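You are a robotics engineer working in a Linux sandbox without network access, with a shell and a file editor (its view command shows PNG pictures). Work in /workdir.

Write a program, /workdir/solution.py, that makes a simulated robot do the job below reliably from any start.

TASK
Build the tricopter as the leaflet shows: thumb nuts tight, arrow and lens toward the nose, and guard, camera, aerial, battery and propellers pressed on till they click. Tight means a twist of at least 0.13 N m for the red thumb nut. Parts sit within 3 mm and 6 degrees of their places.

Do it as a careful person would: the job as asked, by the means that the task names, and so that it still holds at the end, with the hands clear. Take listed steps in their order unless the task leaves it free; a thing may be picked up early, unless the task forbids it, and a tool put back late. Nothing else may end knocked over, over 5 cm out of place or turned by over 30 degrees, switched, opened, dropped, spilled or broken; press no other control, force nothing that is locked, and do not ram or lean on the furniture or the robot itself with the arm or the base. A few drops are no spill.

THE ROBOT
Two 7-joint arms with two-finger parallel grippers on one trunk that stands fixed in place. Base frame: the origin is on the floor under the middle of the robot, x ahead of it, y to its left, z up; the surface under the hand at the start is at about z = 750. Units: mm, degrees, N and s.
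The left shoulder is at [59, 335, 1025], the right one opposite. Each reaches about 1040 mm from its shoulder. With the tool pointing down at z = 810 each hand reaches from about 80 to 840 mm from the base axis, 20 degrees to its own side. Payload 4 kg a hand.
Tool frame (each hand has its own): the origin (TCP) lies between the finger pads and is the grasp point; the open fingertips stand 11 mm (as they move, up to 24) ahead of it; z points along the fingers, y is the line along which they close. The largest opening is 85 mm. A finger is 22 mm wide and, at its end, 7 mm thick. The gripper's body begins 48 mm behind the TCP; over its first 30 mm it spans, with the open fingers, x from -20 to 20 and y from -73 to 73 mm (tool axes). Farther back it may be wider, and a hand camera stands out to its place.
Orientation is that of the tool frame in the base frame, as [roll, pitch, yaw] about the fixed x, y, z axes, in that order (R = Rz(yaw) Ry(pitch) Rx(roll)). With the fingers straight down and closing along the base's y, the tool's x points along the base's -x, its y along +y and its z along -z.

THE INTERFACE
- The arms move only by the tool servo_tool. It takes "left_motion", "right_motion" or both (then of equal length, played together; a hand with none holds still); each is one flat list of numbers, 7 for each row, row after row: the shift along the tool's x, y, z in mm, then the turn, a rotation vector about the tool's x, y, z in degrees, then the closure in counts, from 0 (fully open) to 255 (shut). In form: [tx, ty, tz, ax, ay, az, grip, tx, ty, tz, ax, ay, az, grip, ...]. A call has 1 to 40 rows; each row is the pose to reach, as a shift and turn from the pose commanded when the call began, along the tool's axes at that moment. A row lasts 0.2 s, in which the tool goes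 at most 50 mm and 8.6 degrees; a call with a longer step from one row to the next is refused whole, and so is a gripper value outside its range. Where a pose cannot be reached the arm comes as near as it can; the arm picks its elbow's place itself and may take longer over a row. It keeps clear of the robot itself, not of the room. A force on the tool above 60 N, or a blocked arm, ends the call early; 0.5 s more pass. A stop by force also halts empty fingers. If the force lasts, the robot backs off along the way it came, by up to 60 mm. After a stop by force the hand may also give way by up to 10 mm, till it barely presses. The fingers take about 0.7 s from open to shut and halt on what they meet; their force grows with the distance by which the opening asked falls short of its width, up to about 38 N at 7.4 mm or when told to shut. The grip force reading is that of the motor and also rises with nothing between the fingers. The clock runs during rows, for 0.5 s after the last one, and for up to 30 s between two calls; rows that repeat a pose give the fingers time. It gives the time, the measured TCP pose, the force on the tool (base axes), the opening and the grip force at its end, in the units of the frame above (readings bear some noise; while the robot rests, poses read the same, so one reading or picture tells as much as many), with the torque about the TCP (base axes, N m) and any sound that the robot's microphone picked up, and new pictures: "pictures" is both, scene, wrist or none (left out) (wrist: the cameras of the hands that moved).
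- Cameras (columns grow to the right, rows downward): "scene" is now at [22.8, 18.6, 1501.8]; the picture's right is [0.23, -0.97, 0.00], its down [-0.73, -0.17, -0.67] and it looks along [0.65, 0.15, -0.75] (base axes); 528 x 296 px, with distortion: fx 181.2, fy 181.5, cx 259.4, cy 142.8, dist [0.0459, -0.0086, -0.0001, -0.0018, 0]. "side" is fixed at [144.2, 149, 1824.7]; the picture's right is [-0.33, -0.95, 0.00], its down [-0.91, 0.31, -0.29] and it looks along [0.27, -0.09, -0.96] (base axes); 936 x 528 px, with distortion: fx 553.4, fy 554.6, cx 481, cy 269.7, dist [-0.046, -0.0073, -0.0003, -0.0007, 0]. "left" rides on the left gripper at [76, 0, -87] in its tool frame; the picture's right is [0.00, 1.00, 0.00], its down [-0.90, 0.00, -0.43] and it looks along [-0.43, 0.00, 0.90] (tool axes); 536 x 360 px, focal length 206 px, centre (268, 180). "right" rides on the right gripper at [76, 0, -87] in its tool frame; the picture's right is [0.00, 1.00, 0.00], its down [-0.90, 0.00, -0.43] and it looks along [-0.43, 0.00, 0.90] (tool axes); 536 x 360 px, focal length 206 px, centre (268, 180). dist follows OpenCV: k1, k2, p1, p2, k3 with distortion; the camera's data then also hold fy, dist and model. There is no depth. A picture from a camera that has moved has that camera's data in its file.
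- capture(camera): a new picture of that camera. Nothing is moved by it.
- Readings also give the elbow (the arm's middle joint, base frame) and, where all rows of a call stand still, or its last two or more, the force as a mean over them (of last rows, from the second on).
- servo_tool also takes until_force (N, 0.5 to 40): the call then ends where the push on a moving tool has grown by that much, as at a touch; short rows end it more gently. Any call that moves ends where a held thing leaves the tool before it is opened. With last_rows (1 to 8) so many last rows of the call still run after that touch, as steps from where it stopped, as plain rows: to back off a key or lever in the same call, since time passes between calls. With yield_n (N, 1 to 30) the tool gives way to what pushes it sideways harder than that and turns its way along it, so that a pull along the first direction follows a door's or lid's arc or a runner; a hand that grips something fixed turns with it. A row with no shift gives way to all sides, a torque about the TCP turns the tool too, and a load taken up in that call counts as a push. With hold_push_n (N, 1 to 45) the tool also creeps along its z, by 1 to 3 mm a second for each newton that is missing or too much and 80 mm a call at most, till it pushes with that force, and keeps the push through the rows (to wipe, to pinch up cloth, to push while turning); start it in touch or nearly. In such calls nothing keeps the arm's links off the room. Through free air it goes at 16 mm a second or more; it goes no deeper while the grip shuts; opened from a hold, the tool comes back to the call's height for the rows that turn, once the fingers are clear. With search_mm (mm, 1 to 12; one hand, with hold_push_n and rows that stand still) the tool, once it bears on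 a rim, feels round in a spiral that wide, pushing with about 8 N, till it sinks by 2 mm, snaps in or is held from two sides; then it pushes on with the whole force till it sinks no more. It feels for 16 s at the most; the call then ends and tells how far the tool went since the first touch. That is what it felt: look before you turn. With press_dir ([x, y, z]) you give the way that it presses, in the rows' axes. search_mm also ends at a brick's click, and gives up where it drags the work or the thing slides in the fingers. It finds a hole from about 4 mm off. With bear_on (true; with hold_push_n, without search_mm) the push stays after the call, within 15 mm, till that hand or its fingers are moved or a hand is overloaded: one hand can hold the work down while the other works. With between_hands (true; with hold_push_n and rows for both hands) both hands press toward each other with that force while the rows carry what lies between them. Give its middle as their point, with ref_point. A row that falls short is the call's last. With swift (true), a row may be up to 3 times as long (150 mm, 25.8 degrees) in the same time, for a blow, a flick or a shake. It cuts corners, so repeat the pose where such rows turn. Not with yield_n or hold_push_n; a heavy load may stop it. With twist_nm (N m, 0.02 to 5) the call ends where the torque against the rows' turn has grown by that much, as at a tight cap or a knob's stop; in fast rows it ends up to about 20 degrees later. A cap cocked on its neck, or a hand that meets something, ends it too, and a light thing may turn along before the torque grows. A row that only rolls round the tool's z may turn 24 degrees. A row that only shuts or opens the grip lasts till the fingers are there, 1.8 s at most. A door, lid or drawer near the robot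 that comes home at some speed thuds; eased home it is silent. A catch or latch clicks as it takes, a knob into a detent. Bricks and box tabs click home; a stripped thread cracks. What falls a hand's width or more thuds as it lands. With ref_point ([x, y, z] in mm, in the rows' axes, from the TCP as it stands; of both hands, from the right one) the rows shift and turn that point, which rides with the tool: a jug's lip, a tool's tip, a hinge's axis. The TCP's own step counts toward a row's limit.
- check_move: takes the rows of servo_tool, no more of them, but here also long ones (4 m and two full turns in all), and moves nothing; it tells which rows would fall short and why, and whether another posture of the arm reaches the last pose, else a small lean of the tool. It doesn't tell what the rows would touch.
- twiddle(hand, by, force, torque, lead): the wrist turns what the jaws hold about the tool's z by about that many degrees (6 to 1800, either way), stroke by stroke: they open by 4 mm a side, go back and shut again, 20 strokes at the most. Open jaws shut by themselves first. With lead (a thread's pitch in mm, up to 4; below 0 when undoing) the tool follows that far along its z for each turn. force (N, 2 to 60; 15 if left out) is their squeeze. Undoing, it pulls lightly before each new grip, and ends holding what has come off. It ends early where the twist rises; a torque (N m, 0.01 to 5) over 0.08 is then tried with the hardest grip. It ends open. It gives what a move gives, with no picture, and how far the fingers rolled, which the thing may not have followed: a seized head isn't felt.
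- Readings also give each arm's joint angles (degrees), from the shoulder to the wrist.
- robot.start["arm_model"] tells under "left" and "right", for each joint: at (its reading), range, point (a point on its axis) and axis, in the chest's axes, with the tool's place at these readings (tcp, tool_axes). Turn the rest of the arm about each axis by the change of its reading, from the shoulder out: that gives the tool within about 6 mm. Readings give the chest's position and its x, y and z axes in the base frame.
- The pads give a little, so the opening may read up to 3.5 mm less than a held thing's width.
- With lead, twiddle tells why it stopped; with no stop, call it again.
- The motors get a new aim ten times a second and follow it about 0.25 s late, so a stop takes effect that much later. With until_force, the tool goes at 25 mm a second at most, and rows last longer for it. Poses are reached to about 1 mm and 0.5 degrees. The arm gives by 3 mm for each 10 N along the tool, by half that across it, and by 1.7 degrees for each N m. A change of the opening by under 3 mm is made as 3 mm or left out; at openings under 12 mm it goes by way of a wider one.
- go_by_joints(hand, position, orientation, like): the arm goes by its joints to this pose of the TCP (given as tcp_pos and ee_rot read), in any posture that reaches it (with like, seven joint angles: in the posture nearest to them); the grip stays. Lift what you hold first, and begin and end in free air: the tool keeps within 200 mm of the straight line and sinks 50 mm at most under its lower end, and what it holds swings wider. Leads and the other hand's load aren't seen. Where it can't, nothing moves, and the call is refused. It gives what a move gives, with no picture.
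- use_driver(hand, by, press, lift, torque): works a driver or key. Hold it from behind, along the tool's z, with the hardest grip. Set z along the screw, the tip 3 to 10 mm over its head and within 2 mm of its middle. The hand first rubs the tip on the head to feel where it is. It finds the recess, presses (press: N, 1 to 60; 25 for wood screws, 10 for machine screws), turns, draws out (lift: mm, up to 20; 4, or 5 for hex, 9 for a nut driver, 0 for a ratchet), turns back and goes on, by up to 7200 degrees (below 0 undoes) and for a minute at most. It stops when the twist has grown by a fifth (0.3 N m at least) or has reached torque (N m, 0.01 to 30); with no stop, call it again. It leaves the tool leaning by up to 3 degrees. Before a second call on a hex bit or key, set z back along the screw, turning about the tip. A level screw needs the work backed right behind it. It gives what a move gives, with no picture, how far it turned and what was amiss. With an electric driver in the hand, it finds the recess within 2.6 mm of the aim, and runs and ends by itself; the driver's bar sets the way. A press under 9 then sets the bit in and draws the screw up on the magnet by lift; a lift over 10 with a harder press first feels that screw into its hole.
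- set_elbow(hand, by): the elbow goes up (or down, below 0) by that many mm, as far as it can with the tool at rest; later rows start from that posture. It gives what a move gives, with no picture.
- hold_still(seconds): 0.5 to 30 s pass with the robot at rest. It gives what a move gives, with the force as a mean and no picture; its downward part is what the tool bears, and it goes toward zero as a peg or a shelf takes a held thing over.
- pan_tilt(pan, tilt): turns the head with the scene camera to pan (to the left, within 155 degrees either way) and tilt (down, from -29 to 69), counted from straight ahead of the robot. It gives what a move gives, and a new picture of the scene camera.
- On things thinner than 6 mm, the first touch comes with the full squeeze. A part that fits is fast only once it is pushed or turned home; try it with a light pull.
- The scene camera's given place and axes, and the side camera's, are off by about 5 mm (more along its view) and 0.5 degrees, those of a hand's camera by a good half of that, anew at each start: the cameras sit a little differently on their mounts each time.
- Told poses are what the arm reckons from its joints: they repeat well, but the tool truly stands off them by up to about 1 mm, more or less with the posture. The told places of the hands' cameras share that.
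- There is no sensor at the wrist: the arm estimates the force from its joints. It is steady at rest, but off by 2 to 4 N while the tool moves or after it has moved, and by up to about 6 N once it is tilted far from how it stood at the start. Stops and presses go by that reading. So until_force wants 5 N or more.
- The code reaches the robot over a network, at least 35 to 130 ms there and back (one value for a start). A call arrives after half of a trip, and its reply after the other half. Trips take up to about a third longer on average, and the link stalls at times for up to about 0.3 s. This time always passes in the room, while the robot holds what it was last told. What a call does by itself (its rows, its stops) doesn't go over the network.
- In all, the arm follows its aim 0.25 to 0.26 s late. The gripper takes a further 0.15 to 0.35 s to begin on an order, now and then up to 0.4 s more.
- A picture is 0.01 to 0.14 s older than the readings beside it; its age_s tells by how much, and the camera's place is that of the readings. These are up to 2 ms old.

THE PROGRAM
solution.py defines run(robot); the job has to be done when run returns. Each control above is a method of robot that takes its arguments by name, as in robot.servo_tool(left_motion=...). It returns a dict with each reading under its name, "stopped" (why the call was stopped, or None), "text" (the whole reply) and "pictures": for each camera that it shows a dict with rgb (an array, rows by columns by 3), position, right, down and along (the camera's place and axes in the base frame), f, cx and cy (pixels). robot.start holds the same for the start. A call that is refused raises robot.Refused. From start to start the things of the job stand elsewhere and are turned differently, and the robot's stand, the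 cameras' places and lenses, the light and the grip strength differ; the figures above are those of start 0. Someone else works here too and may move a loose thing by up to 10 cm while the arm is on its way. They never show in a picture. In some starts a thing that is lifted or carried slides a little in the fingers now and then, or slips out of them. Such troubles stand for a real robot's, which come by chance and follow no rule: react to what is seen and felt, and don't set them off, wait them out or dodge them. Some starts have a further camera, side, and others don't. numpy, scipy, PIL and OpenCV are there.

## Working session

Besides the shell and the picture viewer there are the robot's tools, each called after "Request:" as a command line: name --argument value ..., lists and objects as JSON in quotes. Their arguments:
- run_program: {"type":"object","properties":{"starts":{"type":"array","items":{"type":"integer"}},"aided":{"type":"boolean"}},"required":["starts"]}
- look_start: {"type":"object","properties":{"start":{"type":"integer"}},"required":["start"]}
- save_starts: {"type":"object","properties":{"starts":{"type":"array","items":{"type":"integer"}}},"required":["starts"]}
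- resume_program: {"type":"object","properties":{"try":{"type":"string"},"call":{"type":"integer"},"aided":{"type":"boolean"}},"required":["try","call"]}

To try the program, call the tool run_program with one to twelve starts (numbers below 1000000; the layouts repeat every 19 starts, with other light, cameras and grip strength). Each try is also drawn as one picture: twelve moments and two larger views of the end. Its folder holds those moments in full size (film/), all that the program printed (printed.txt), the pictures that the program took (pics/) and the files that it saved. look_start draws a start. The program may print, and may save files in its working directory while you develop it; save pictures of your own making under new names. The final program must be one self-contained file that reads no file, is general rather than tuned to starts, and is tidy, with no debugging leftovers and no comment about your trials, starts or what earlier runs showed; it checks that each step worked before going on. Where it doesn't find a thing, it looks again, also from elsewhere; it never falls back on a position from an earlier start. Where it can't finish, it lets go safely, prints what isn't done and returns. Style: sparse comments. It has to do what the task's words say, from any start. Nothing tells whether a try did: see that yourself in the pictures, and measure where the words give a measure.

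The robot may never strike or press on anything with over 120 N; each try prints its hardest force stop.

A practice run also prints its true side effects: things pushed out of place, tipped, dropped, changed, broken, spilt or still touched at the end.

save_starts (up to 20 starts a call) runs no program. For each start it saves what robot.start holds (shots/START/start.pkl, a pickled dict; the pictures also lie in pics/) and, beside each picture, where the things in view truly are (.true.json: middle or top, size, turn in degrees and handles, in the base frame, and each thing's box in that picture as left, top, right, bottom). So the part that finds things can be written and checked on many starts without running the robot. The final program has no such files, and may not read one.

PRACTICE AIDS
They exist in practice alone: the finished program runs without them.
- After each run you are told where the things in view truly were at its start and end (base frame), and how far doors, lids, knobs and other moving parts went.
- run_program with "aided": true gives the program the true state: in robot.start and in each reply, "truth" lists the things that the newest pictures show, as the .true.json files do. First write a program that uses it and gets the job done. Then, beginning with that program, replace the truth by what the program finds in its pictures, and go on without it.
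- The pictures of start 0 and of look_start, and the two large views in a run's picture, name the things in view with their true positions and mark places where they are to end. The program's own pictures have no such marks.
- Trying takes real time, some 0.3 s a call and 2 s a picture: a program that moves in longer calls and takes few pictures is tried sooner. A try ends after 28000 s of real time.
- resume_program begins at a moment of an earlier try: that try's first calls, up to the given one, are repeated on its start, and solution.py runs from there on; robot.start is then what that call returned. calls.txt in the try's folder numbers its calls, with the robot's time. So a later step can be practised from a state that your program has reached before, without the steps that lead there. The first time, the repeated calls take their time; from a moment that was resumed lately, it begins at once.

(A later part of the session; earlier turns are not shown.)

```bash
cd /workdir; cat src/f_hand.py src/g_plan.py src/h_bench.py
```

```text
# ---------------------------------------------------------------- moving

DOWN = np.diag([-1.0, 1.0, -1.0])


class Trouble(Exception):
    """A step did not go as it should."""


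class Slid(Trouble):
    """A part has moved in the fingers."""


class Lost(Trouble):
    """A part is not where it was last seen."""

    def __init__(self, text, part):
        super().__init__(text)
        self.part = part


def pointing(yaw, tilt=0.0):
    """Fingers down; at yaw 0 the camera is on the robot's side, and a tilt above 0 lowers it."""
    return turn(Z * yaw) @ turn(-Y * tilt) @ DOWN


def lean_and_yaw(T):
    axis = np.cross(-Z, T[:3, 2])
    lean = unit(axis) * np.degrees(np.arctan2(norm(axis), -T[2, 2]))
    return lean, heading((turn(-lean) @ T[:3, :3] @ DOWN)[:, 0])


def glide(start, goal, step, winding=None):
    """Poses from start to goal that ease in and out; winding is the rough turn about the vertical."""
    (lean0, yaw0), (lean1, yaw1) = lean_and_yaw(start), lean_and_yaw(goal)
    spin, shift = wrap(yaw1 - yaw0), goal[:3, 3] - start[:3, 3]
    if winding is not None:
        spin += 360 * round((winding - spin) / 360)
    rows = max(1, int(np.ceil(max(norm(shift) / step, (abs(spin) + norm(lean1 - lean0)) / 8))))
    speeds = np.r_[0.5, np.ones(rows - 1), 0.5]
    return [pose(start[:3, 3] + s * shift, turn(lean0 + s * (lean1 - lean0)) @ pointing(yaw0 + s * spin))
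            for s in np.cumsum(speeds) / rows]


class Hand:
    def __init__(self, robot, name):
        self.robot, self.name, self.side = robot, name, 1 if name == 'left' else -1
        start = robot.start
        chest = pose(start['chest position'], np.array(start['chest axes']).T)
        self.shoulder = apply(chest, start['arm_model'][name]['point'][1])
        self.mount, self.frame, self.grip = MOUNT, None, 0
        self.load, self.held, self.clicked = None, None, False
        self.parking = pose((420, 400 * self.side, 950), pointing(60 * self.side))
        self.read(start)

    def read(self, reply):
        self.reply, self.stopped = reply, reply['stopped']
        rotation = Rotation.from_euler('xyz', reply[self.name + '_ee_rot'], degrees=True)
        self.T = pose(reply[self.name + '_tcp_pos'], rotation.as_matrix())
        self.force, self.twist = np.array(reply[self.name + '_wrist_force']), reply[self.name + '_wrist_torque'][2]
        self.opening, self.joints = reply[self.name + '_opening'], reply[self.name + '_joint angles']
        self.clicked |= any(sound in str(reply.get('heard')) for sound in ('snap', 'click'))
        if self.load:
            self.load.T = self.T @ self.held

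    def posture(self, T):
        """With the elbow up: the arm's stretch, and the wrist's bend and roll, for one pose or many."""
        ahead = T[..., :3, 2]
        span = T[..., :3, 3] - 309.5 * ahead - self.shoulder
        stretch, out = norm(span), unit(span)
        along = np.minimum((stretch ** 2 + 420.7 ** 2 - 314.5 ** 2) / (2 * stretch), 420.7)[..., None]
        forearm = unit(span - out * along - unit(Z - out * out[..., 2:]) * np.sqrt(420.7 ** 2 - along ** 2))
        hinge = np.cross(ahead, forearm)
        roll = np.arctan2((hinge * T[..., :3, 0]).sum(-1), (hinge * T[..., :3, 1]).sum(-1))
        bend = np.arctan2(norm(hinge), (forearm * ahead).sum(-1))
        return stretch, np.degrees(bend), self.side * np.degrees(roll)

    def strain(self, T):
        """0 for an easy pose, more for an awkward one, and infinite for one out of reach."""
        stretch, bend, roll = self.posture(T)
        strain = (2 * ramp(stretch, 670, 726) ** 2 + ramp(stretch, 380, 300) + 2 * ramp(bend, 35, 18)
                  + 2 * ramp(bend, 100, 112) + 1.5 * ramp(abs(roll), 130, 170) + abs(roll) / 900)
        return np.where((300 < stretch) & (stretch < 726) & (18 < bend) & (bend < 112) & (abs(roll) < 170),
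                        strain, np.inf)

    def winding(self, goal):
        azimuths = [heading(T[:3, 3] - self.shoulder) for T in (self.T, goal)]
        return self.side * (self.joints[6] / 0.85 - self.posture(goal)[2]) + azimuths[1] - azimuths[0]

    def send(self, rows, look=False, **options):
        motion = {self.name + '_motion': [float(value) for row in rows for value in (*row, self.grip)]}
        try:
            self.read(self.robot.servo_tool(**motion, pictures='wrist' if look else 'none', **options))
        except self.robot.Refused as refusal:
            raise Trouble(f'the {self.name} hand refused a move ({refusal})')
        return not self.stopped

    def play(self, poses, look=False, **options):
        """Go through the poses; False if the hand is stopped or falls far short."""
        while poses:
            if not self.is_at(poses[0], 60, 12):
                return False
            if not self.is_at(poses[0], 45, 8):
                poses = glide(self.T, poses[0], 40) + poses[1:]
            gaps = [inv(self.T) @ T for T in poses[:40]]
            gaps = list(itertools.takewhile(lambda gap: norm(turn_of(gap)) < 170, gaps))
            poses = poses[len(gaps):]
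            if not self.send([(*gap[:3, 3], *turn_of(gap)) for gap in gaps], look and not poses, **options):
                return False
        return True

    def roll(self, angle, step, advance=0.0):
        """Turn about the fingers' own axis."""
        shares = np.linspace(0, 1, int(np.ceil(abs(angle) / step)) + 1)[1:]
        return self.send([(0, 0, advance * share, 0, 0, angle * share) for share in (*shares, 1)])

    def is_at(self, T, shift=3.0, angle=2.0):
        gap = inv(self.T) @ T
        return norm(gap[:3, 3]) < shift and norm(turn_of(gap)) < angle

    def go(self, goal, step=10.0, rest=1, look=False, **options):
        """A short, straight move."""
        return self.play(glide(self.T, goal, step) + [goal] * rest, look, **options)

    def rise(self, height, step=10.0, **options):
        return self.go(shifted(self.T, Z * height), step, **options)

    def aim_fingers(self, opening):
        self.grip = float(np.clip(255 * (1 - opening / 85), 0, 255))

    def set_fingers(self, opening, look=False):
        self.aim_fingers(opening)
        self.play([self.T], look)

    def has(self, width):
        return -3.8 < self.opening - width < 1.5

    def picture(self):
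        """The hand camera's picture and lens, taken at rest."""
        if self.name not in (self.reply.get('pictures') or {}):
            self.play([self.T], look=True)
        picture = self.reply['pictures'][self.name]
        u, _, v = np.linalg.svd(np.c_[picture['right'], picture['down'], picture['along']])
        self.T = pose(picture['position'], u @ v) @ inv(MOUNT)
        return picture['rgb'], np.array([picture['f'], picture['cx'] - 0.5, picture['cy'] - 0.5])

    def view(self, origin=None):
        """What the hand's camera sees, in the base's frame or, given the identity, in the tool's."""
        rgb, lens = self.picture()
        tool = self.T if origin is None else origin
        return View(rgb, tool @ self.mount, lens, [(gripper(self.opening), tool, 1.5)])


# ---------------------------------------------------------------- planning

HOVER = 42.0
NUT_GRIP = 10.0  # fingertips above a nut's foot, to turn clear of the battery tray
# Room to the side and below, and what it costs to have less.
MARGINS = ((0.5, 1.0, np.inf), (1.5, 1.3, 1.2), (3, 1.6, 0.6), (5, 1.9, 0.3), (10, 2.2, 0.15))
WRIST = (lifted(rectangle(35, 100, -45, 45), -78, -125), lifted(circle(0, 0, 48), -150, -340))


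def surface_points(solids, pitch):
    points = []
    for solid in solids:
        for triangle in solid[ConvexHull(solid).simplices]:
            n = int(norm(triangle - np.roll(triangle, 1, 0)).max() / pitch) + 1
            points.append(np.array([(i, j, n - i - j) for i in range(n + 1) for j in range(n + 1 - i)]) @ triangle / n)
    points = np.vstack(points)
    return points[np.unique(np.rint(points / pitch * 1.3), axis=0, return_index=True)[1]]


@functools.cache
def hand_points(opening):
    """Points all over the fingers, the gripper, its camera and the wrist."""
    solids = gripper(opening).solids
    return np.vstack([*solids, surface_points(solids[:4], 3), surface_points(solids[4:], 8), wrist_points()])


@functools.cache
def wrist_points():
    return surface_points(WRIST, 18)


@functools.cache
def part_points(kind):
    return np.vstack([kind.shape.corners, surface_points(kind.shape.solids, 3)])


class Relief:
    """Heights of all that stands on the table, by the millimetre, grown by each of the margins."""
    CORNER, SIZE = np.array([100, -750]), (1100, 1500)

    def __init__(self, things, unknown):
        height = np.full(self.SIZE, TABLE, np.float32)
        solids = [apply(T, solid) for shape, T, _ in things for solid in shape.solids]
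        for solid in sorted(solids, key=lambda solid: solid[:, 2].max()):
            corners = np.int32(np.rint((solid[:, :2] - self.CORNER)[:, ::-1] * 8))
            cv2.fillConvexPoly(height, cv2.convexHull(corners), float(solid[:, 2].max()), shift=3)
        layers = []
        for side, below, _ in MARGINS:
            disc = norm(grid(*[np.arange(-int(side), int(side) + 1)] * 2)) <= side
            layers.append(cv2.dilate(height, np.uint8(disc)) + below)
        self.height, self.layers = height, np.stack(layers + [np.float32(TABLE + 65 * unknown)], -1)

    def at(self, points):
        cells = np.clip(np.rint(points[..., :2] - self.CORNER).astype(int), 0, np.array(self.SIZE) - 1)
        return self.layers[cells[..., 0], cells[..., 1]]

    def cost(self, points):
        """What it costs to come straight down to these points (or to each set of them)."""
        short = (self.at(points) > points[..., 2:]).any(-2)
        return np.where(short, [cost for _, _, cost in MARGINS] + [0.3], 0).sum(-1)

    def lack(self, points):
        """How much higher the points must be to pass over everything with room to spare."""
        return (self.at(points)[..., -2:].max(-1) + 12 - points[..., 2]).max()


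class Grasps:
    """All ways to grip a kind of part: the tool's poses in the part's frame, the widths, and how poor each is."""

    def __init__(self, kind):
        self.kind, found = kind, []
        for hold in kind.holds:
            x0, x1, z0, z1 = hold.face
            face = grid(np.arange(x0, x1 + 0.1), np.arange(z0 + 0.25, z1, 0.5)).reshape(-1, 3)[:, [0, 2, 1]]
            for pitch in range(-180, 180, 15):
                R = turn(Y * pitch) @ DOWN
                tips = grid(hold.aim + np.arange(-12, 12.1, 3), np.arange(z0 - 6, z1 + 7, 2.0 if pitch else 1.0))
                tips = tips.reshape(-1, 3)[:, [0, 2, 1]]
                across, _, along = np.moveaxis((face - tips[:, None]) @ R, -1, 0)
                contact = ramp(np.minimum(11 - abs(across), -along), 0, 4) * (along > -30)
                total = contact.sum(1) + 1e-9
                firm = total / (min(x1 - x0 + 1, 16) * 2 * min(z1 - z0, 9))
                costs = (2 * ramp(firm, 1, 0) + 0.04 * abs(contact @ face[:, 0] / total - hold.aim)
                         + 0.06 * abs((contact * across).sum(1) / total) + 0.02 * abs(tips[:, 2] - (z0 + z1) / 2))
                for tip, cost in zip(tips[firm > 0.25], costs[firm > 0.25]):
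                    T = hold.frame @ pose(tip - R[:, 2] * finger_reach(hold.width), R)
                    found += [(T @ flat(0, 0, 0, yaw), hold.width, cost) for yaw in (0, 180)[:1 + (kind.period == 360)]]
        self.poses, self.widths, self.costs = map(np.array, zip(*found))

    @functools.cache
    def fits(self, index):
        """Whether the hand touches the part with its pads alone."""
        points = apply(self.poses[index], hand_points(self.widths[index] + 3))
        points = points[norm(points - self.kind.shape.centre) < self.kind.shape.radius + 1]
        return self.kind.shape.distance(np.eye(4), points).min() > 0.8


grasps_of = functools.cache(Grasps)


def pad_corners(widths):
    """The corners of the two fingertips, for each width."""
    corners = np.array([(x, side, y * side) for x in (-11, 0, 11) for side in (-1, 1) for y in (0, 7.5)])
    x, y, z = np.broadcast_arrays(corners[:, 0], corners[:, 1] * widths[:, None] / 2 + corners[:, 2],
                                  finger_reach(widths)[:, None])
    return np.stack([x, y, z], -1)


class Stand:
    """A part at one place, and what each grasp of it costs there. gap: how far each open finger is off the part."""

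    def __init__(self, hands, kind, T, relief, gap, fitting=False):
        self.kind, self.T, self.relief, self.gap = kind, T, relief, gap
        self.grasps, self.known = grasps_of(kind), {}
        turned = T @ kind.turns
        upward = np.einsum('sj,gjk->gsk', turned[:, 2, :3], self.grasps.poses[:, :3, :3])
        tilt = np.degrees(np.arccos(np.clip(-upward[..., 2], -1, 1)))
        g, s = np.nonzero((tilt < 63) & (abs(upward[..., 1]) < 0.12))
        tools = turned[s] @ self.grasps.poses[g]
        pads = np.einsum('nij,npj->npi', tools[:, :3, :3], pad_corners(self.grasps.widths[g])) + tools[:, None, :3, 3]
        tips = relief.cost(pads)
        g, s, tools, pads, tips = (a[np.isfinite(tips)] for a in (g, s, tools, pads, tips))
        own = (tilt[g, s] / 30) ** 2 * (0.8 if fitting else 0.4) + ramp(-tools[:, 2, 0], 0, 0.5) * (0.3 + fitting)
        if fitting and kind is NUT:
            off_axis = norm(tools[:, :2, 3] - T[:2, 3]) + tilt[g, s]
            own[(off_axis > 2) | (pads[:, 0, 2] < T[2, 3] + NUT_GRIP - 0.5)] = np.inf
        above = tools + pose(Z * HOVER) - np.eye(4)
        self.turned, self.tips = turned, np.full(tilt.shape, np.inf)
        self.tips[g, s] = tips
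        self.strain = np.full((len(hands), *tilt.shape), np.inf)
        self.strain[:, g, s] = [np.maximum(hand.strain(tools), hand.strain(above)) + own for hand in hands]
        self.bounds = (self.strain + self.tips).min(-1)
        self.least = (self.bounds + self.grasps.costs).min()

    def room(self, g, s):
        if (g, s) not in self.known:
            width = self.grasps.widths[g]
            points = np.r_[hand_points(width), hand_points(width + 2 * self.gap)]
            self.known[g, s] = self.relief.cost(apply(self.turned[s] @ self.grasps.poses[g], points))
        return self.known[g, s]

    def best(self, h, g, limit):
        """The cost of grasp g for hand h, and the part's pose (of its like ones) that goes with it."""
        best, bounds = (np.inf, None), self.strain[h, g] + self.tips[g]
        for s in np.argsort(bounds):
            if bounds[s] >= min(best[0], limit):
                break
            best = min(best, (self.strain[h, g, s] + self.room(g, s), self.turned[s]), key=lambda item: item[0])
        return best


Move = collections.namedtuple('Move', 'cost hand grasp width start goal')


def best_move(hands, source, target, extra, limit=12.0):
    """The cheapest way to carry a part from one stand to another; extra is each hand's surcharge."""
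    grasps, best = source.grasps, None
    own = grasps.costs + np.array(extra)[:, None]
    bounds = own + source.bounds + target.bounds
    for h, g in zip(*np.unravel_index(np.argsort(bounds, axis=None), bounds.shape)):
        if bounds[h, g] >= limit:
            break
        if not grasps.fits(g):
            continue
        late, goal = target.best(h, g, limit - own[h, g] - source.bounds[h, g])
        early, start = source.best(h, g, limit - own[h, g] - late)
        if own[h, g] + early + late < limit:
            best = Move(own[h, g] + early + late, hands[h], grasps.poses[g], grasps.widths[g], start, goal)
            limit = best.cost - 0.05
    return best


def route(hand, goal, points, relief, step):
    """Poses that take the hand up, across and down, drawn back toward the robot where that is the lower way."""
    best, winding = (np.inf, None), hand.winding(goal)
    for pull in (0, 70, 140, 210):
        ends = [shifted(T, Z * np.clip(relief.lack(apply(T, points)), 0, 90)) for T in (hand.T, goal)]
        bends = [shifted(T, -X * np.clip(T[0, 3] - 420, 0, pull)) for T in ends]
        legs = [(ends[0], bends[0], 0), (*bends, winding), (bends[1], ends[1], 0)]
        across = np.array([T for a, b, spin in legs for T in glide(a, b, 15, spin)])
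        rise = max(0, max(relief.lack(apply(T, points)) for T in across))
        across[:, 2, 3] += rise
        cost = rise + 0.1 * pull + 10 * (hand.posture(across)[0] > 728).sum()
        if cost < best[0]:
            up = [(shifted(a, Z * rise), shifted(b, Z * rise), spin) for a, b, spin in legs]
            best = cost, [(hand.T, up[0][0], 0), *up]
        if best[0] < 0.1 * pull + 7:
            break
    poses = [T for a, b, spin in best[1] if abs(a - b).max() > 0.02 or abs(spin) > 180 for T in glide(a, b, step, spin)]
    return poses + glide(best[1][-1][1], goal, 12)


def clutter(views, things):
    """Where no view shows the bare table, nor a known thing."""
    points = grid(*(np.arange(2, size, 4.0) for size in Relief.SIZE)) + [*Relief.CORNER, TABLE]
    known = np.uint8(Relief(things, np.zeros(Relief.SIZE)).height[2::4, 2::4] > TABLE)
    bare = cv2.dilate(known, np.ones((11, 11))) > 0
    for view in views:
        pixels = np.float32(view.project(points))
        plain = view.ink_map(INKS.index('table')) * view.mask() * (view.edge_maps().max(0) < 0.4)
        bare |= (cv2.remap(np.float32(plain), pixels, None, cv2.INTER_LINEAR) > 0.5) & (norm(points - view.eye) < 560)
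    unknown = cv2.morphologyEx(np.uint8(~bare), cv2.MORPH_OPEN, np.ones((4, 4)))
    return cv2.resize(unknown, Relief.SIZE[::-1], interpolation=cv2.INTER_NEAREST) > 0


def free_spots(relief, unknown, kind, near):
    """A few places with room for a part, in easy reach of both hands."""
    room = cv2.distanceTransform(np.uint8((relief.height <= TABLE) & ~unknown), cv2.DIST_L2, 5)[::10, ::10]
    spots = grid(*(np.arange(0, size, 10.0) for size in Relief.SIZE)) + [*Relief.CORNER, TABLE]
    away = norm(((spots - [500, 0, TABLE]) * [1.5, 1, 0]))
    score = np.minimum(room, kind.shape.radius + 40) - 0.2 * np.maximum(away - 150, 0) - 0.02 * norm(spots - near)
    score[room < kind.shape.radius + 8] = -np.inf
    for _ in range(5):
        best = np.unravel_index(score.argmax(), score.shape)
        if np.isfinite(score[best]):
            yield spots[best]
            score[norm(spots - spots[best]) < 70] = -np.inf


# ---------------------------------------------------------------- the bench

class Part:
    def __init__(self, kind, T):
        self.kind, self.T, self.seat, self.examined = kind, T, None, False


class Bench:
    """What stands on the table, as far as the hands have seen it, and their ways over it."""

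    def __init__(self, robot):
        self.robot, self.hands = robot, [Hand(robot, name) for name in ('left', 'right')]
        self.frame, self.leaflet, self.parts, self.surveys = None, None, [], 0
        self.unknown = np.zeros(Relief.SIZE, bool)

    def things(self, *without):
        fixed = [] if self.frame is None else [(FRAME.shape, self.frame, 1.0), (LEAFLET, self.leaflet, 1.0)]
        return fixed + [(part.kind.shape, part.T, 1.0) for part in self.parts if part not in without]

    def move_frame(self, T):
        for part in self.parts:
            if part.seat:
                part.T = T @ inv(self.frame) @ part.T
        self.frame = T

    def loose(self, kind=None):
        return [part for part in self.parts if not part.seat and kind in (None, part.kind)]

    def relief(self, *without, more=()):
        return Relief(self.things(*without) + list(more), self.unknown)

    def travel(self, hand, goal, look=False):
        """Up, across and down to goal, with the other hand out of the way."""
        for other in self.hands:
            if other is not hand and not other.is_at(other.parking, 20, 10):
                self.cross(other, other.parking)
        self.cross(hand, goal, look)

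    def cross(self, hand, goal, look=False):
        part, opening = hand.load, hand.opening
        points = np.r_[hand_points(round(opening)), hand_points(round(85 * (1 - hand.grip / 255)))]
        if part:
            points = np.r_[points, apply(hand.held, part_points(part.kind))]
        poses = route(hand, goal, points, self.relief(part), 25 if part else 40)
        arrived = hand.play(poses + [goal] * (1 + 3 * look), look)
        if part and not hand.has(opening):
            raise Lost(f'the {part.kind.name} slipped', part)
        if not arrived or not hand.is_at(goal, 6, 4):
            raise Trouble(f'the {hand.name} hand fell short on its way ({hand.stopped})')

    def shoot(self, hand, T):
        hand.aim_fingers(85)
        self.travel(hand, T, look=True)
        return *hand.picture(), hand.T

    def vantage(self, hand, point, yaws, distance=160):
        """The easiest pose, with one of these yaws, from which the hand's camera has the point in plain sight."""
        relief, options = self.relief(), []
        for yaw, tilt in itertools.product(yaws, (0, -15, 15, -30, 30)):
            R = pointing(yaw, tilt)
            T = pose(point - R @ (MOUNT[:3, 3] + distance * unit([-0.36, 0, 1])), R)
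            lack = max(0, relief.lack(apply(T, hand_points(85))))
            options.append((hand.strain(shifted(T, Z * lack)) + abs(tilt) / 20 + lack / 20, shifted(T, Z * lack)))
        return min(options, key=lambda option: option[0])

    def shots_around(self, hand, point):
        """Close shots of a point from up to three sides, one by one."""
        for yaw in (90, 0, -90):
            cost, T = self.vantage(hand, point, np.array([0, -20, 20]) + yaw * hand.side)
            if np.isfinite(cost):
                yield self.shoot(hand, T)

    def views_around(self, point):
        hand = min(self.hands, key=lambda hand: norm(point[:2] - hand.shoulder[:2] * [1, 0.3]))
        return (hand.view() for _ in self.shots_around(hand, point))

    def survey(self):
        """Each hand's shots of its side of the table; later surveys add shots from other places."""
        places = [(590, y, 90) for y in (76, 226, 376)]
        if self.surveys:
            places += [(x, 120 + 180 * (self.surveys % 2), 0) for x in (400, 550, 700)]
        self.surveys += 1
        return {hand: [self.shoot(hand, pose((x, y * hand.side, 923), pointing(yaw * hand.side))) for x, y, yaw in places]
                for hand in self.hands}

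    def set_up(self, shots):
        """Calibrate the hands' cameras, and find the frame and the leaflet."""
        for hand, own in shots.items():
            pictures = [self.robot.start['pictures'][hand.name]['rgb']] + [rgb for rgb, _, _ in own]
            hand.mount = inv(calibrate([View(rgb, MOUNT, own[0][1]) for rgb in pictures]).T) @ MOUNT
            LOG('rough', drift_of(hand.mount, MOUNT))  #DEV
        views = views_of(shots)
        fits = find(FRAME, views[::3] if self.surveys == 1 else views, 1, [], np.array([650, 0, TABLE]), 250)
        if not fits or fits[0].score < 0.4:
            raise Trouble('the frame was not found')
        self.frame, self.leaflet = fits[0].T, find_leaflet(views, fits[0].T).T
        for hand in self.hands:
            hand.frame = self.frame
        for hand in self.hands[::-1]:
            close = list(self.shots_around(hand, apply(self.frame, (30, 0, 3))))
            hand.mount, hand.frame = calibrate_finely(close, hand.mount, self.frame)
            self.frame = hand.frame

    def take_stock(self):
        shots = self.survey()
        if self.frame is None:
            self.set_up(shots)
        views, middle, blocks = views_of(shots), np.array([600, 0, TABLE]), self.loose(BLOCK)
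        self.parts = [part for part in self.parts if part.seat]
        for kind in KINDS:
            count = kind.count - sum(part.kind is kind for part in self.parts)
            if count:
                fits = find(kind, views, count, self.things(), middle, 560)
                LOG('stock', kind.name, [(round(f.score, 2), *f.T[:3, 3].round(), round(yaw_of(f.T))) for f in fits])  #DEV
                self.parts += [Part(kind, fit.T) for fit in fits]
            if kind is BOARD:
                raised = [board.T for board in self.loose(BOARD) if board.T[2, 3] > TABLE + 5 and lean_of(board.T) < 9]
                self.parts += blocks or [Part(BLOCK, flat(*T[:2, 3], TABLE, yaw_of(T))) for T in raised]
        self.unknown = clutter(views, self.things())

    def around(self, part):
        """All things but the part and what it stands on."""
        return self.things(part, *(self.loose(BLOCK) if part.kind is BOARD else ()))

    def examine(self, part):
        """Look for the part from several sides, near where it was last seen; whether it was found."""
        spot = np.r_[apply(part.T, part.kind.anchor)[:2], TABLE + 5]
        views = list(self.views_around(spot))
        fits = find(part.kind, views, 1, self.around(part), spot, 130)
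        LOG('examine', part.kind.name, [(round(f.score, 2), f.T[:3, 3] - part.T[:3, 3], round(wrap(yaw_of(f.T) - yaw_of(part.T))), round(lean_of(f.T))) for f in fits])  #DEV
        for view in views:  #DEV
            SHOW('examine', view, [(part.kind.shape, fits[0].T if fits else part.T)], self.around(part))  #DEV
        part.examined = bool(fits) and fits[0].score > 0.35
        if part.examined:
            part.T = fits[0].T
        return part.examined

    def relocate(self, part, view):
        """Find the part again in a close view."""
        kind, others = part.kind, self.around(part)
        spot = apply(part.T, kind.anchor)
        near = refine(kind.shape, part.T, [view], LYING, others)
        fits = [near]
        if near.score < 0.7:
            fits += fits_at(view, kind, spot, others)
        if max(fit.score for fit in fits) < 0.65:
            fits += find(kind, [view], 1, others, spot, 130)
        best = max(fits, key=lambda fit: fit.score + (0.2 if part.examined else 0.08) * (fit is near))
        LOG('relocate', kind.name, [round(f.score, 2) for f in fits], round(best.edges, 2), 'moved', best.T[:3, 3] - part.T[:3, 3], round(wrap(yaw_of(best.T) - yaw_of(part.T)), 1), 'z', round(best.T[2, 3], 2))  #DEV
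        SHOW('pick', view, [(kind.shape, best.T)], others)  #DEV
        stayed = alike(kind, part.T, best.T, 4, 8)
        if best.score < (0.25 if stayed else 0.45):
            raise Lost(f'the {kind.name} is not where it was', part)
        part.T, part.examined = best.T, part.examined and stayed
        return stayed


def views_of(shots):
    return [View(rgb, T @ hand.mount, lens, [(gripper(85), T, 2.0)]) for hand in shots for rgb, lens, T in shots[hand]]
```

```bash
cd /workdir; ls runs | tail -20; cat lg.sh; cat exp.py | head -60; for s in 19 21 23; do echo == $s; grep -n -A14 "fetch battery" runs/016_start$s/log.txt | cut -c1-230 | tail -16; done
```

```text
008_start17
009_start13
009_start17
009_start2
009_start7
010_start17
010_start2
010_start7
011_start7
012_start2
013_start2
014_start2
015_start2
016_start19
016_start20
016_start21
016_start22
016_start23
016_start24
017_start19
#!/bin/sh
# lg.sh RUN call0 call1
awk -v a=$2 -v b=$3 '{n=substr($1,2)+0; if (n>=a && n<=b) print}' /workdir/runs/$1/log.txt | sed 's/stopped in row \([0-9]*\) ([a-z]* hand): the force on the tool change[d ]*/STOP\1 /; s/stopped in row [0-9]* ([a-z]* hand): it sank and bears again, or is held from two sides; the com[m]*/SANK/; s/the [a-z]* tool went since the first touch/went/' | cut -c1-${4:-190}

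def st(hand, tag, goal):
    r = hand.reply; n = hand.name
    tr = [(t['centre'], t['yaw'], t['tilt']) for t in r.get('truth') or [] if 'nut' in t['name'] and norm(np.array(t['centre'][:2]) - goal[:2, 3]) < 8]
    LOG('  ', tag, 'err', hand.T[:3, 3] - goal[:3, 3], 'f', hand.force, 'tq', r[n + '_wrist_torque'][2], 'op', hand.opening, r[n + '_gripper_force'], 'yaw', round(lean_and_yaw(hand.T)[1], 1), (hand.stopped or '')[:50], SAY(hand), tr)

def screw_down(self, hand, home):
    width, yaw = hand.opening, lean_and_yaw(hand.T)[1] + 30
    centre, height = (home @ hand.held)[:2, 3], hand.T[2, 3] - home[2, 3]
    nut, hand.load, turned, firm = hand.load, None, 0, 0
    for sweep in [150] + [180] * 13:
        turned += sweep
        advance = np.clip(height, 0, PITCH * sweep / 360)
        if turned < 2100:
            hand.roll(sweep, 20, advance)
        else:
            for k in range(36):
                hand.send([(0, 0, 0, 0, 0, 5)], look=k % 2 == 1)
                st(hand, f'step {turned - 180 + 5 * k + 5}', home)
        hand.set_fingers(width + 8, look=True)
        st(hand, f'open {turned}', home)
        height -= advance
        hand.roll(-180, 20)
        hand.go(pose((*centre, home[2, 3] + height), pointing(yaw)), 3, rest=0)
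        hand.set_fingers(0)
    # deep grip, fingers closing along the wall
    hand.set_fingers(width + 8)
    radial = heading(centre - self.frame[:2, 3])
    mid = yaw - 90 + wrap(radial - (yaw - 90), 180)
    for depth in (0, 4.5, 4.5, 4.5, 4.5):
        hand.go(pose((*centre, home[2, 3]), pointing(mid + 18)), 3)
        hand.go(pose((*centre, home[2, 3] - depth), pointing(mid + 18)), 3, until_force=8)
        hand.set_fingers(0)
        st(hand, f'deep {depth}', home)
        for k in range(9):
            hand.send([(0, 0, 0, 0, 0, 4)], look=k % 2 == 0)
            st(hand, f'  step', home)
        hand.set_fingers(width + 8, look=True)
        st(hand, f'open', home)
    raise SystemExit
Job.screw_down = screw_down
_check = Job.check_hold
def check_hold(self, hand):
    with contextlib.suppress(Slid): _check(self, hand)
Job.check_hold = check_hold
== 19
356:[479 1276s] fetch battery left cost 2.4 tip [-12.   0.  11.] at [ 434.44 -194.77  750.  ]
357-[481 1287s] relocate battery [0.91] 0.91 moved [-0.84  0.75  0.02] -0.2 z 750.03
358-[484 1292s]  shut: op 28.1 of 27.4 err [ 0.01 -0.32  0.03] f [-1.9 -0.6  2.2] 28.6
359-[484 1292s]  taken 0.58 0.99 122 [-0.31  0.29 -0.06  0.08 -0.03 -0.15]
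360-[485 1299s]  hold 0.7 121 [-0.21  0.2  -0.11  0.09 -0.03 -0.25] free 0.84 [-0.41  0.24  0.68  0.37  2.49 -1.09] op 28.1
361-[485 1299s]  frame 0.84 221 [ 0.08 -0.71  0.01  0.    0.01  0.17] [0.11 0.16 0.28 0.12]
362-[485 1299s]  off [ 1.43  0.05 -0.41] [-0.36  2.48 -1.  ]
363-[486 1301s]  hold 0.84 122 [-0.01  0.04 -0.03 -0.01 -0.    0.01] free 0.84 [ 0.07  0.08 -0.11 -0.55  0.06 -0.3 ] op 28.1
364-[486 1301s]  frame 0.78 225 [ 0.05 -0.3   0.02 -0.03  0.02  0.17] [0.12 0.15 0.28 0.11]
365-[486 1301s]  off [ 0.15 -0.07  0.02] [-0.03  0.15  0.54]
366-[488 1305s]  insert battery err [0.51 0.12 5.76] [-2.1  1.3  1.6] stopped in row 10 (left hand): the force on the tool changed 
367-[489 1322s]  search err [1.41 0.32 2.86] [-2.1 -1.2  7.3]  the left tool went since the first touch: [0.9, 0.3, -2.6]
368-[490 1324s]  press 25 went [ 0.3 -0.3 -0.6] [ 0.6 -1.3 -0.3] stopped in row 8 (left hand): the force on the tool changed   False
369-[491 1328s]  press 36 went [ 0.6  0.5 -4.6] [-2.6  0.6  2.6] stopped in row 15 (left hand): the force on the tool changed  False
370-[491 1328s]  done battery err [ 2.31  0.52 -2.34] clicked False
== 21
358:[468 1281s] fetch battery left cost 2.4 tip [-12.   0.  11.] at [ 564.44 -128.19  749.93]
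359-[469 1288s] relocate battery [0.95] 0.95 moved [ 0.74 -0.16 -0.09] -0.8 z 749.84
360-[472 1293s]  shut: op 28.1 of 27.4 err [0.18 0.04 0.03] f [ 1.  -0.4 -0.7] 44.2
361-[472 1293s]  taken 0.74 1.0 118 [-0.31 -0.22  0.03 -0.08  0.01  0.18]
362-[474 1303s]  hold 0.81 117 [-0.1  -0.02  0.13 -0.02  0.09  0.03] free 0.9 [ 0.22 -0.01  0.17 -0.39  2.16 -0.04] op 28.1
363-[474 1303s]  frame 0.85 237 [ 0.57 -0.38  0.3   0.02 -0.07 -0.11] [0.11 0.16 0.27 0.11]
364-[474 1303s]  off [ 0.21 -0.45  1.18] [-0.12  0.1   0.11]
365-[475 1305s]  hold 0.82 118 [-0.09 -0.06  0.12 -0.02  0.08 -0.02] free 0.89 [ 0.24 -0.1   0.12 -0.74  2.07 -0.38] op 28.1
366-[475 1305s]  frame 0.8 242 [ 0.06  0.23 -0.03 -0.01 -0.08  0.01] [0.11 0.18 0.28 0.12]
367-[475 1305s]  off [-0.37  0.35 -0.3 ] [0.37 0.13 0.06]
368-[477 1310s]  insert battery err [ 0.04 -0.03  6.2 ] [ 1.1 -0.9 -0.2] stopped in row 11 (left hand): the force on the tool changed 
369-[478 1320s]  search err [1.04 0.67 3.5 ] [-1.1 -2.6  0.3] stopped in row 8 (left hand): it sank and bears again, or is held from two sides; the comm the left tool went since the first touch: [1.0, 0.9, -2.2]
370-[479 1322s]  on err [1.04 0.67 3.5 ] [-1.  -2.6  0.1] stopped in row 5 (left hand): the force on the tool changed  
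371-[480 1324s]  hold 0.82 118 [-0.07 -0.04  0.12 -0.01  0.08 -0.07] free 0.88 [ 0.34 -0.06 -0.01 -0.78  2.06 -0.56] op 28.1
372-[480 1324s]  frame 0.81 237 [ 0.81  0.25 -0.1   0.02 -0.05  0.2 ] [0.11 0.16 0.27 0.11]
== 23
--
418:[512 1409s] fetch battery right cost 2.1 tip [-12.   0.  11.] at [470.58 -50.23 749.8 ]
419-[514 1428s] relocate battery [0.93] 0.93 moved [0.61 0.18 0.17] -0.1 z 749.97
420-[517 1433s]  shut: op 28.1 of 27.4 err [ 0.06 -0.04 -0.09] f [ 0.8 -0.2  0.5] 42.6
421-[517 1433s]  taken 0.64 1.0 120 [-0.37 -0.07 -0.02 -0.02 -0.07  0.01]
422-[518 1438s]  hold 0.71 120 [-0.19 -0.03 -0.15 -0.   -0.08 -0.08] free 0.86 [-0.76 -0.05  1.02 -0.32  1.9  -0.62] op 28.1
423-[518 1438s]  frame 0.87 204 [-0.72 -0.34  0.11 -0.01 -0.01  0.11] [0.11 0.16 0.29 0.12]
424-[518 1438s]  off [ 1.24 -0.66 -0.08] [ 0.13  1.7  -0.59]
425-[519 1441s]  hold 0.84 122 [-0.01  0.05 -0.03  0.01 -0.04 -0.06] free 0.86 [-0.22  0.01  0.22 -0.61 -0.16 -0.49] op 28.1
426-[519 1441s]  frame 0.87 205 [-0.35 -0.33  0.08 -0.01 -0.01  0.09] [0.11 0.15 0.26 0.11]
427-[519 1441s]  off [-0.05  0.03  0.16] [ 0.2   0.39 -0.11]
428-[521 1445s]  insert battery err [-0.02  0.31  5.12] [1.6 0.  1.6] stopped in row 11 (right hand): the force on the tool change 
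429-[522 1462s]  search err [-0.02  2.11  2.52] [ 5.3 -3.   6.8]  the right tool went since the first touch: [-0.6, 1.4, -2.7]
430-[523 1464s]  press 25 went [-0.1 -0.4 -2.7] [ 1.6 -0.6  0.7] stopped in row 6 (right hand): the force on the tool changed heard: snap True
431-[523 1464s]  done battery err [-0.12  1.71 -0.18] clicked True
432-[525 1468s]  seated 0.93 1.0 153 [ 0.09  0.73  1.21 -0.89  1.41  0.61] [0.62 0.4  0.74]
```

```bash
cd /workdir; cat nuts.py; python nuts.py 016 2>&1 | cut -c1-220 | head -60; grep -n "stroke\|twist" runs/017*/log.txt | cut -c1-200 | tail -50
```

```text
import re,sys,glob
for d in sorted(sum((glob.glob('runs/'+a+'*') for a in sys.argv[1:]),[])):
    L=open(d+'/log.txt').read().split('\n'); cur=[]; g=None
    for i,l in enumerate(L):
        if 'shut: op' in l: g=l.split()[-1]
        if 'fetch' in l: h=l.split(' cost')[0].split()[-1]
        if 'insert' in l and 'nut' in l:
            if cur: print(' '.join(cur))
            cur=[d[-2:],h[0],l.split('insert ')[1][:4],'g'+g,'z'+re.search(r'err \[(.*?)\]',l).group(1).split()[2],'|']
        m=re.search(r'stroke (\d+).* op ([\d.]+)',l)
        if m and int(m.group(1))>1500: cur.append('%s:%s%s'%(m.group(1),L[i+1].split()[-1],'' if m.group(2)=='22.4' else '*' if m.group(2)=='22.8' else '('+m.group(2)+')'))
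    print(' '.join(cur))
19 l left g29.0 z4.42 | 1590:-0.02(22.3) 1770:-0.05(22.3) 1950:-0.04(22.3) 2130:-0.01(22.3) 2310:0.03* 2490:0.02* 2670:0.09* 2850:0.03* 3030:0.16* 3210:0.15*
19 l righ g28.9 z4.29 | 1590:0.09* 1770:-0.03* 1950:-0.02* 2130:-0.02* 2310:0.13* 2490:0.14* 2670:0.2(22.3) 2850:0.04(22.3) 3030:-0.07* 3210:0.15* 3390:0.11* 3570:0.18*
19 r tail g29.0 z4.56 | 1590:-0.05* 1770:-0.01* 1950:0.0* 2130:-0.08* 2310:0.12* 2490:0.18* 2670:0.17*
20 l left g32.0 z4.26 | 1590:-0.12 1770:0.02 1950:-0.02 2130:-0.01 2310:0.1* 2490:0.18* 2670:0.19*
20 l tail g31.5 z3.8 | 1590:-0.04 1770:-0.09 1950:0.05 2130:0.06 2310:0.1 2490:0.07* 2670:0.14* 2850:0.08* 3030:-0.05* 3210:0.07* 3390:0.11* 3570:0.07* 3750:0.03* 3930:0.16*
20 r tail g31.5 z14.77 |
20 r tail g31.5 z14.7 |
20 r tail g31.5 z14.47 |
20 r tail g31.8 z13.11 |
21 l righ g43.5 z4.25 | 1590:-0.02* 1770:-0.01* 1950:0.1* 2130:-0.02* 2310:0.22 2490:0.17*
21 l tail g43.6 z3.9 | 1590:0.06* 1770:-0.02* 1950:-0.02* 2130:-0.02* 2310:0.16* 2490:0.11 2670:0.22*
21 l left g43.6 z4.5 | 1590:0.03* 1770:0.03* 1950:-0.03* 2130:0.0* 2310:0.12* 2490:0.3 2670:0.15 2850:0.15* 3030:0.06* 3210:0.09* 3390:0.14* 3570:0.14* 3750:0.3*
22 l tail g31.5 z4.63 | 1590:-0.04* 1770:-0.12 1950:-0.24 2130:-0.19 2310:0.13* 2490:0.45* 2670:0.09* 2850:0.34*
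22 l righ g32.0 z4.87 | 1590:-0.08 1770:-0.07 1950:-0.06 2130:-0.02 2310:0.04* 2490:0.09* 2670:0.09* 2850:0.09* 3030:0.11* 3210:0.58* 3390:0.17*
22 r left g32.3 z4.8 | 1590:0.0 1770:-0.03 1950:-0.07 2130:-0.02 2310:0.12* 2490:0.09* 2670:0.08* 2850:0.15* 3030:0.17* 3210:0.15*
23 l righ g42.7 z3.84 | 1590:0.05(22.7) 1770:-0.15(22.7) 1950:-0.01(22.7) 2130:0.09(22.7) 2310:0.34(22.7) 2490:0.18
23 l tail g42.8 z3.34 | 1590:0.03(22.7) 1770:-0.01(22.7) 1950:-0.09(22.7) 2130:-0.03(22.7) 2310:0.15(0.0) 2490:-0.01(0.0)
23 l left g42.8 z3.76 | 1590:-0.16(22.7) 1770:0.05(22.7) 1950:-0.1(22.7) 2130:0.0(22.7) 2310:0.19(22.7) 2490:0.02(22.7) 2670:0.26(22.7)
24 l righ g32.9 z4.33 | 1590:0.03(22.9) 1770:-0.04(22.9) 1950:-0.01(22.9) 2130:-0.04(22.9) 2310:0.15(22.9) 2490:0.23(22.9) 2670:0.22(22.9)
24 l tail g32.7 z4.34 | 1590:0.0(22.9) 1770:-0.03(22.9) 1950:0.05(22.9) 2130:0.02(22.9) 2310:0.11(22.9) 2490:0.03(22.9) 2670:0.21(22.9) 2850:0.17(22.9)
24 l left g32.7 z4.68 | 1590:-0.02(22.6) 1770:0.02(22.6) 1950:-0.02(22.9) 2130:0.03(22.9) 2310:0.12(22.9) 2490:0.0(22.9) 2670:0.08(22.9) 2850:0.17(22.9) 3030:0.13(22.9) 3210:0.14(22.9) 3390:0.09(22.9) 3570:0.21(22.9)
```

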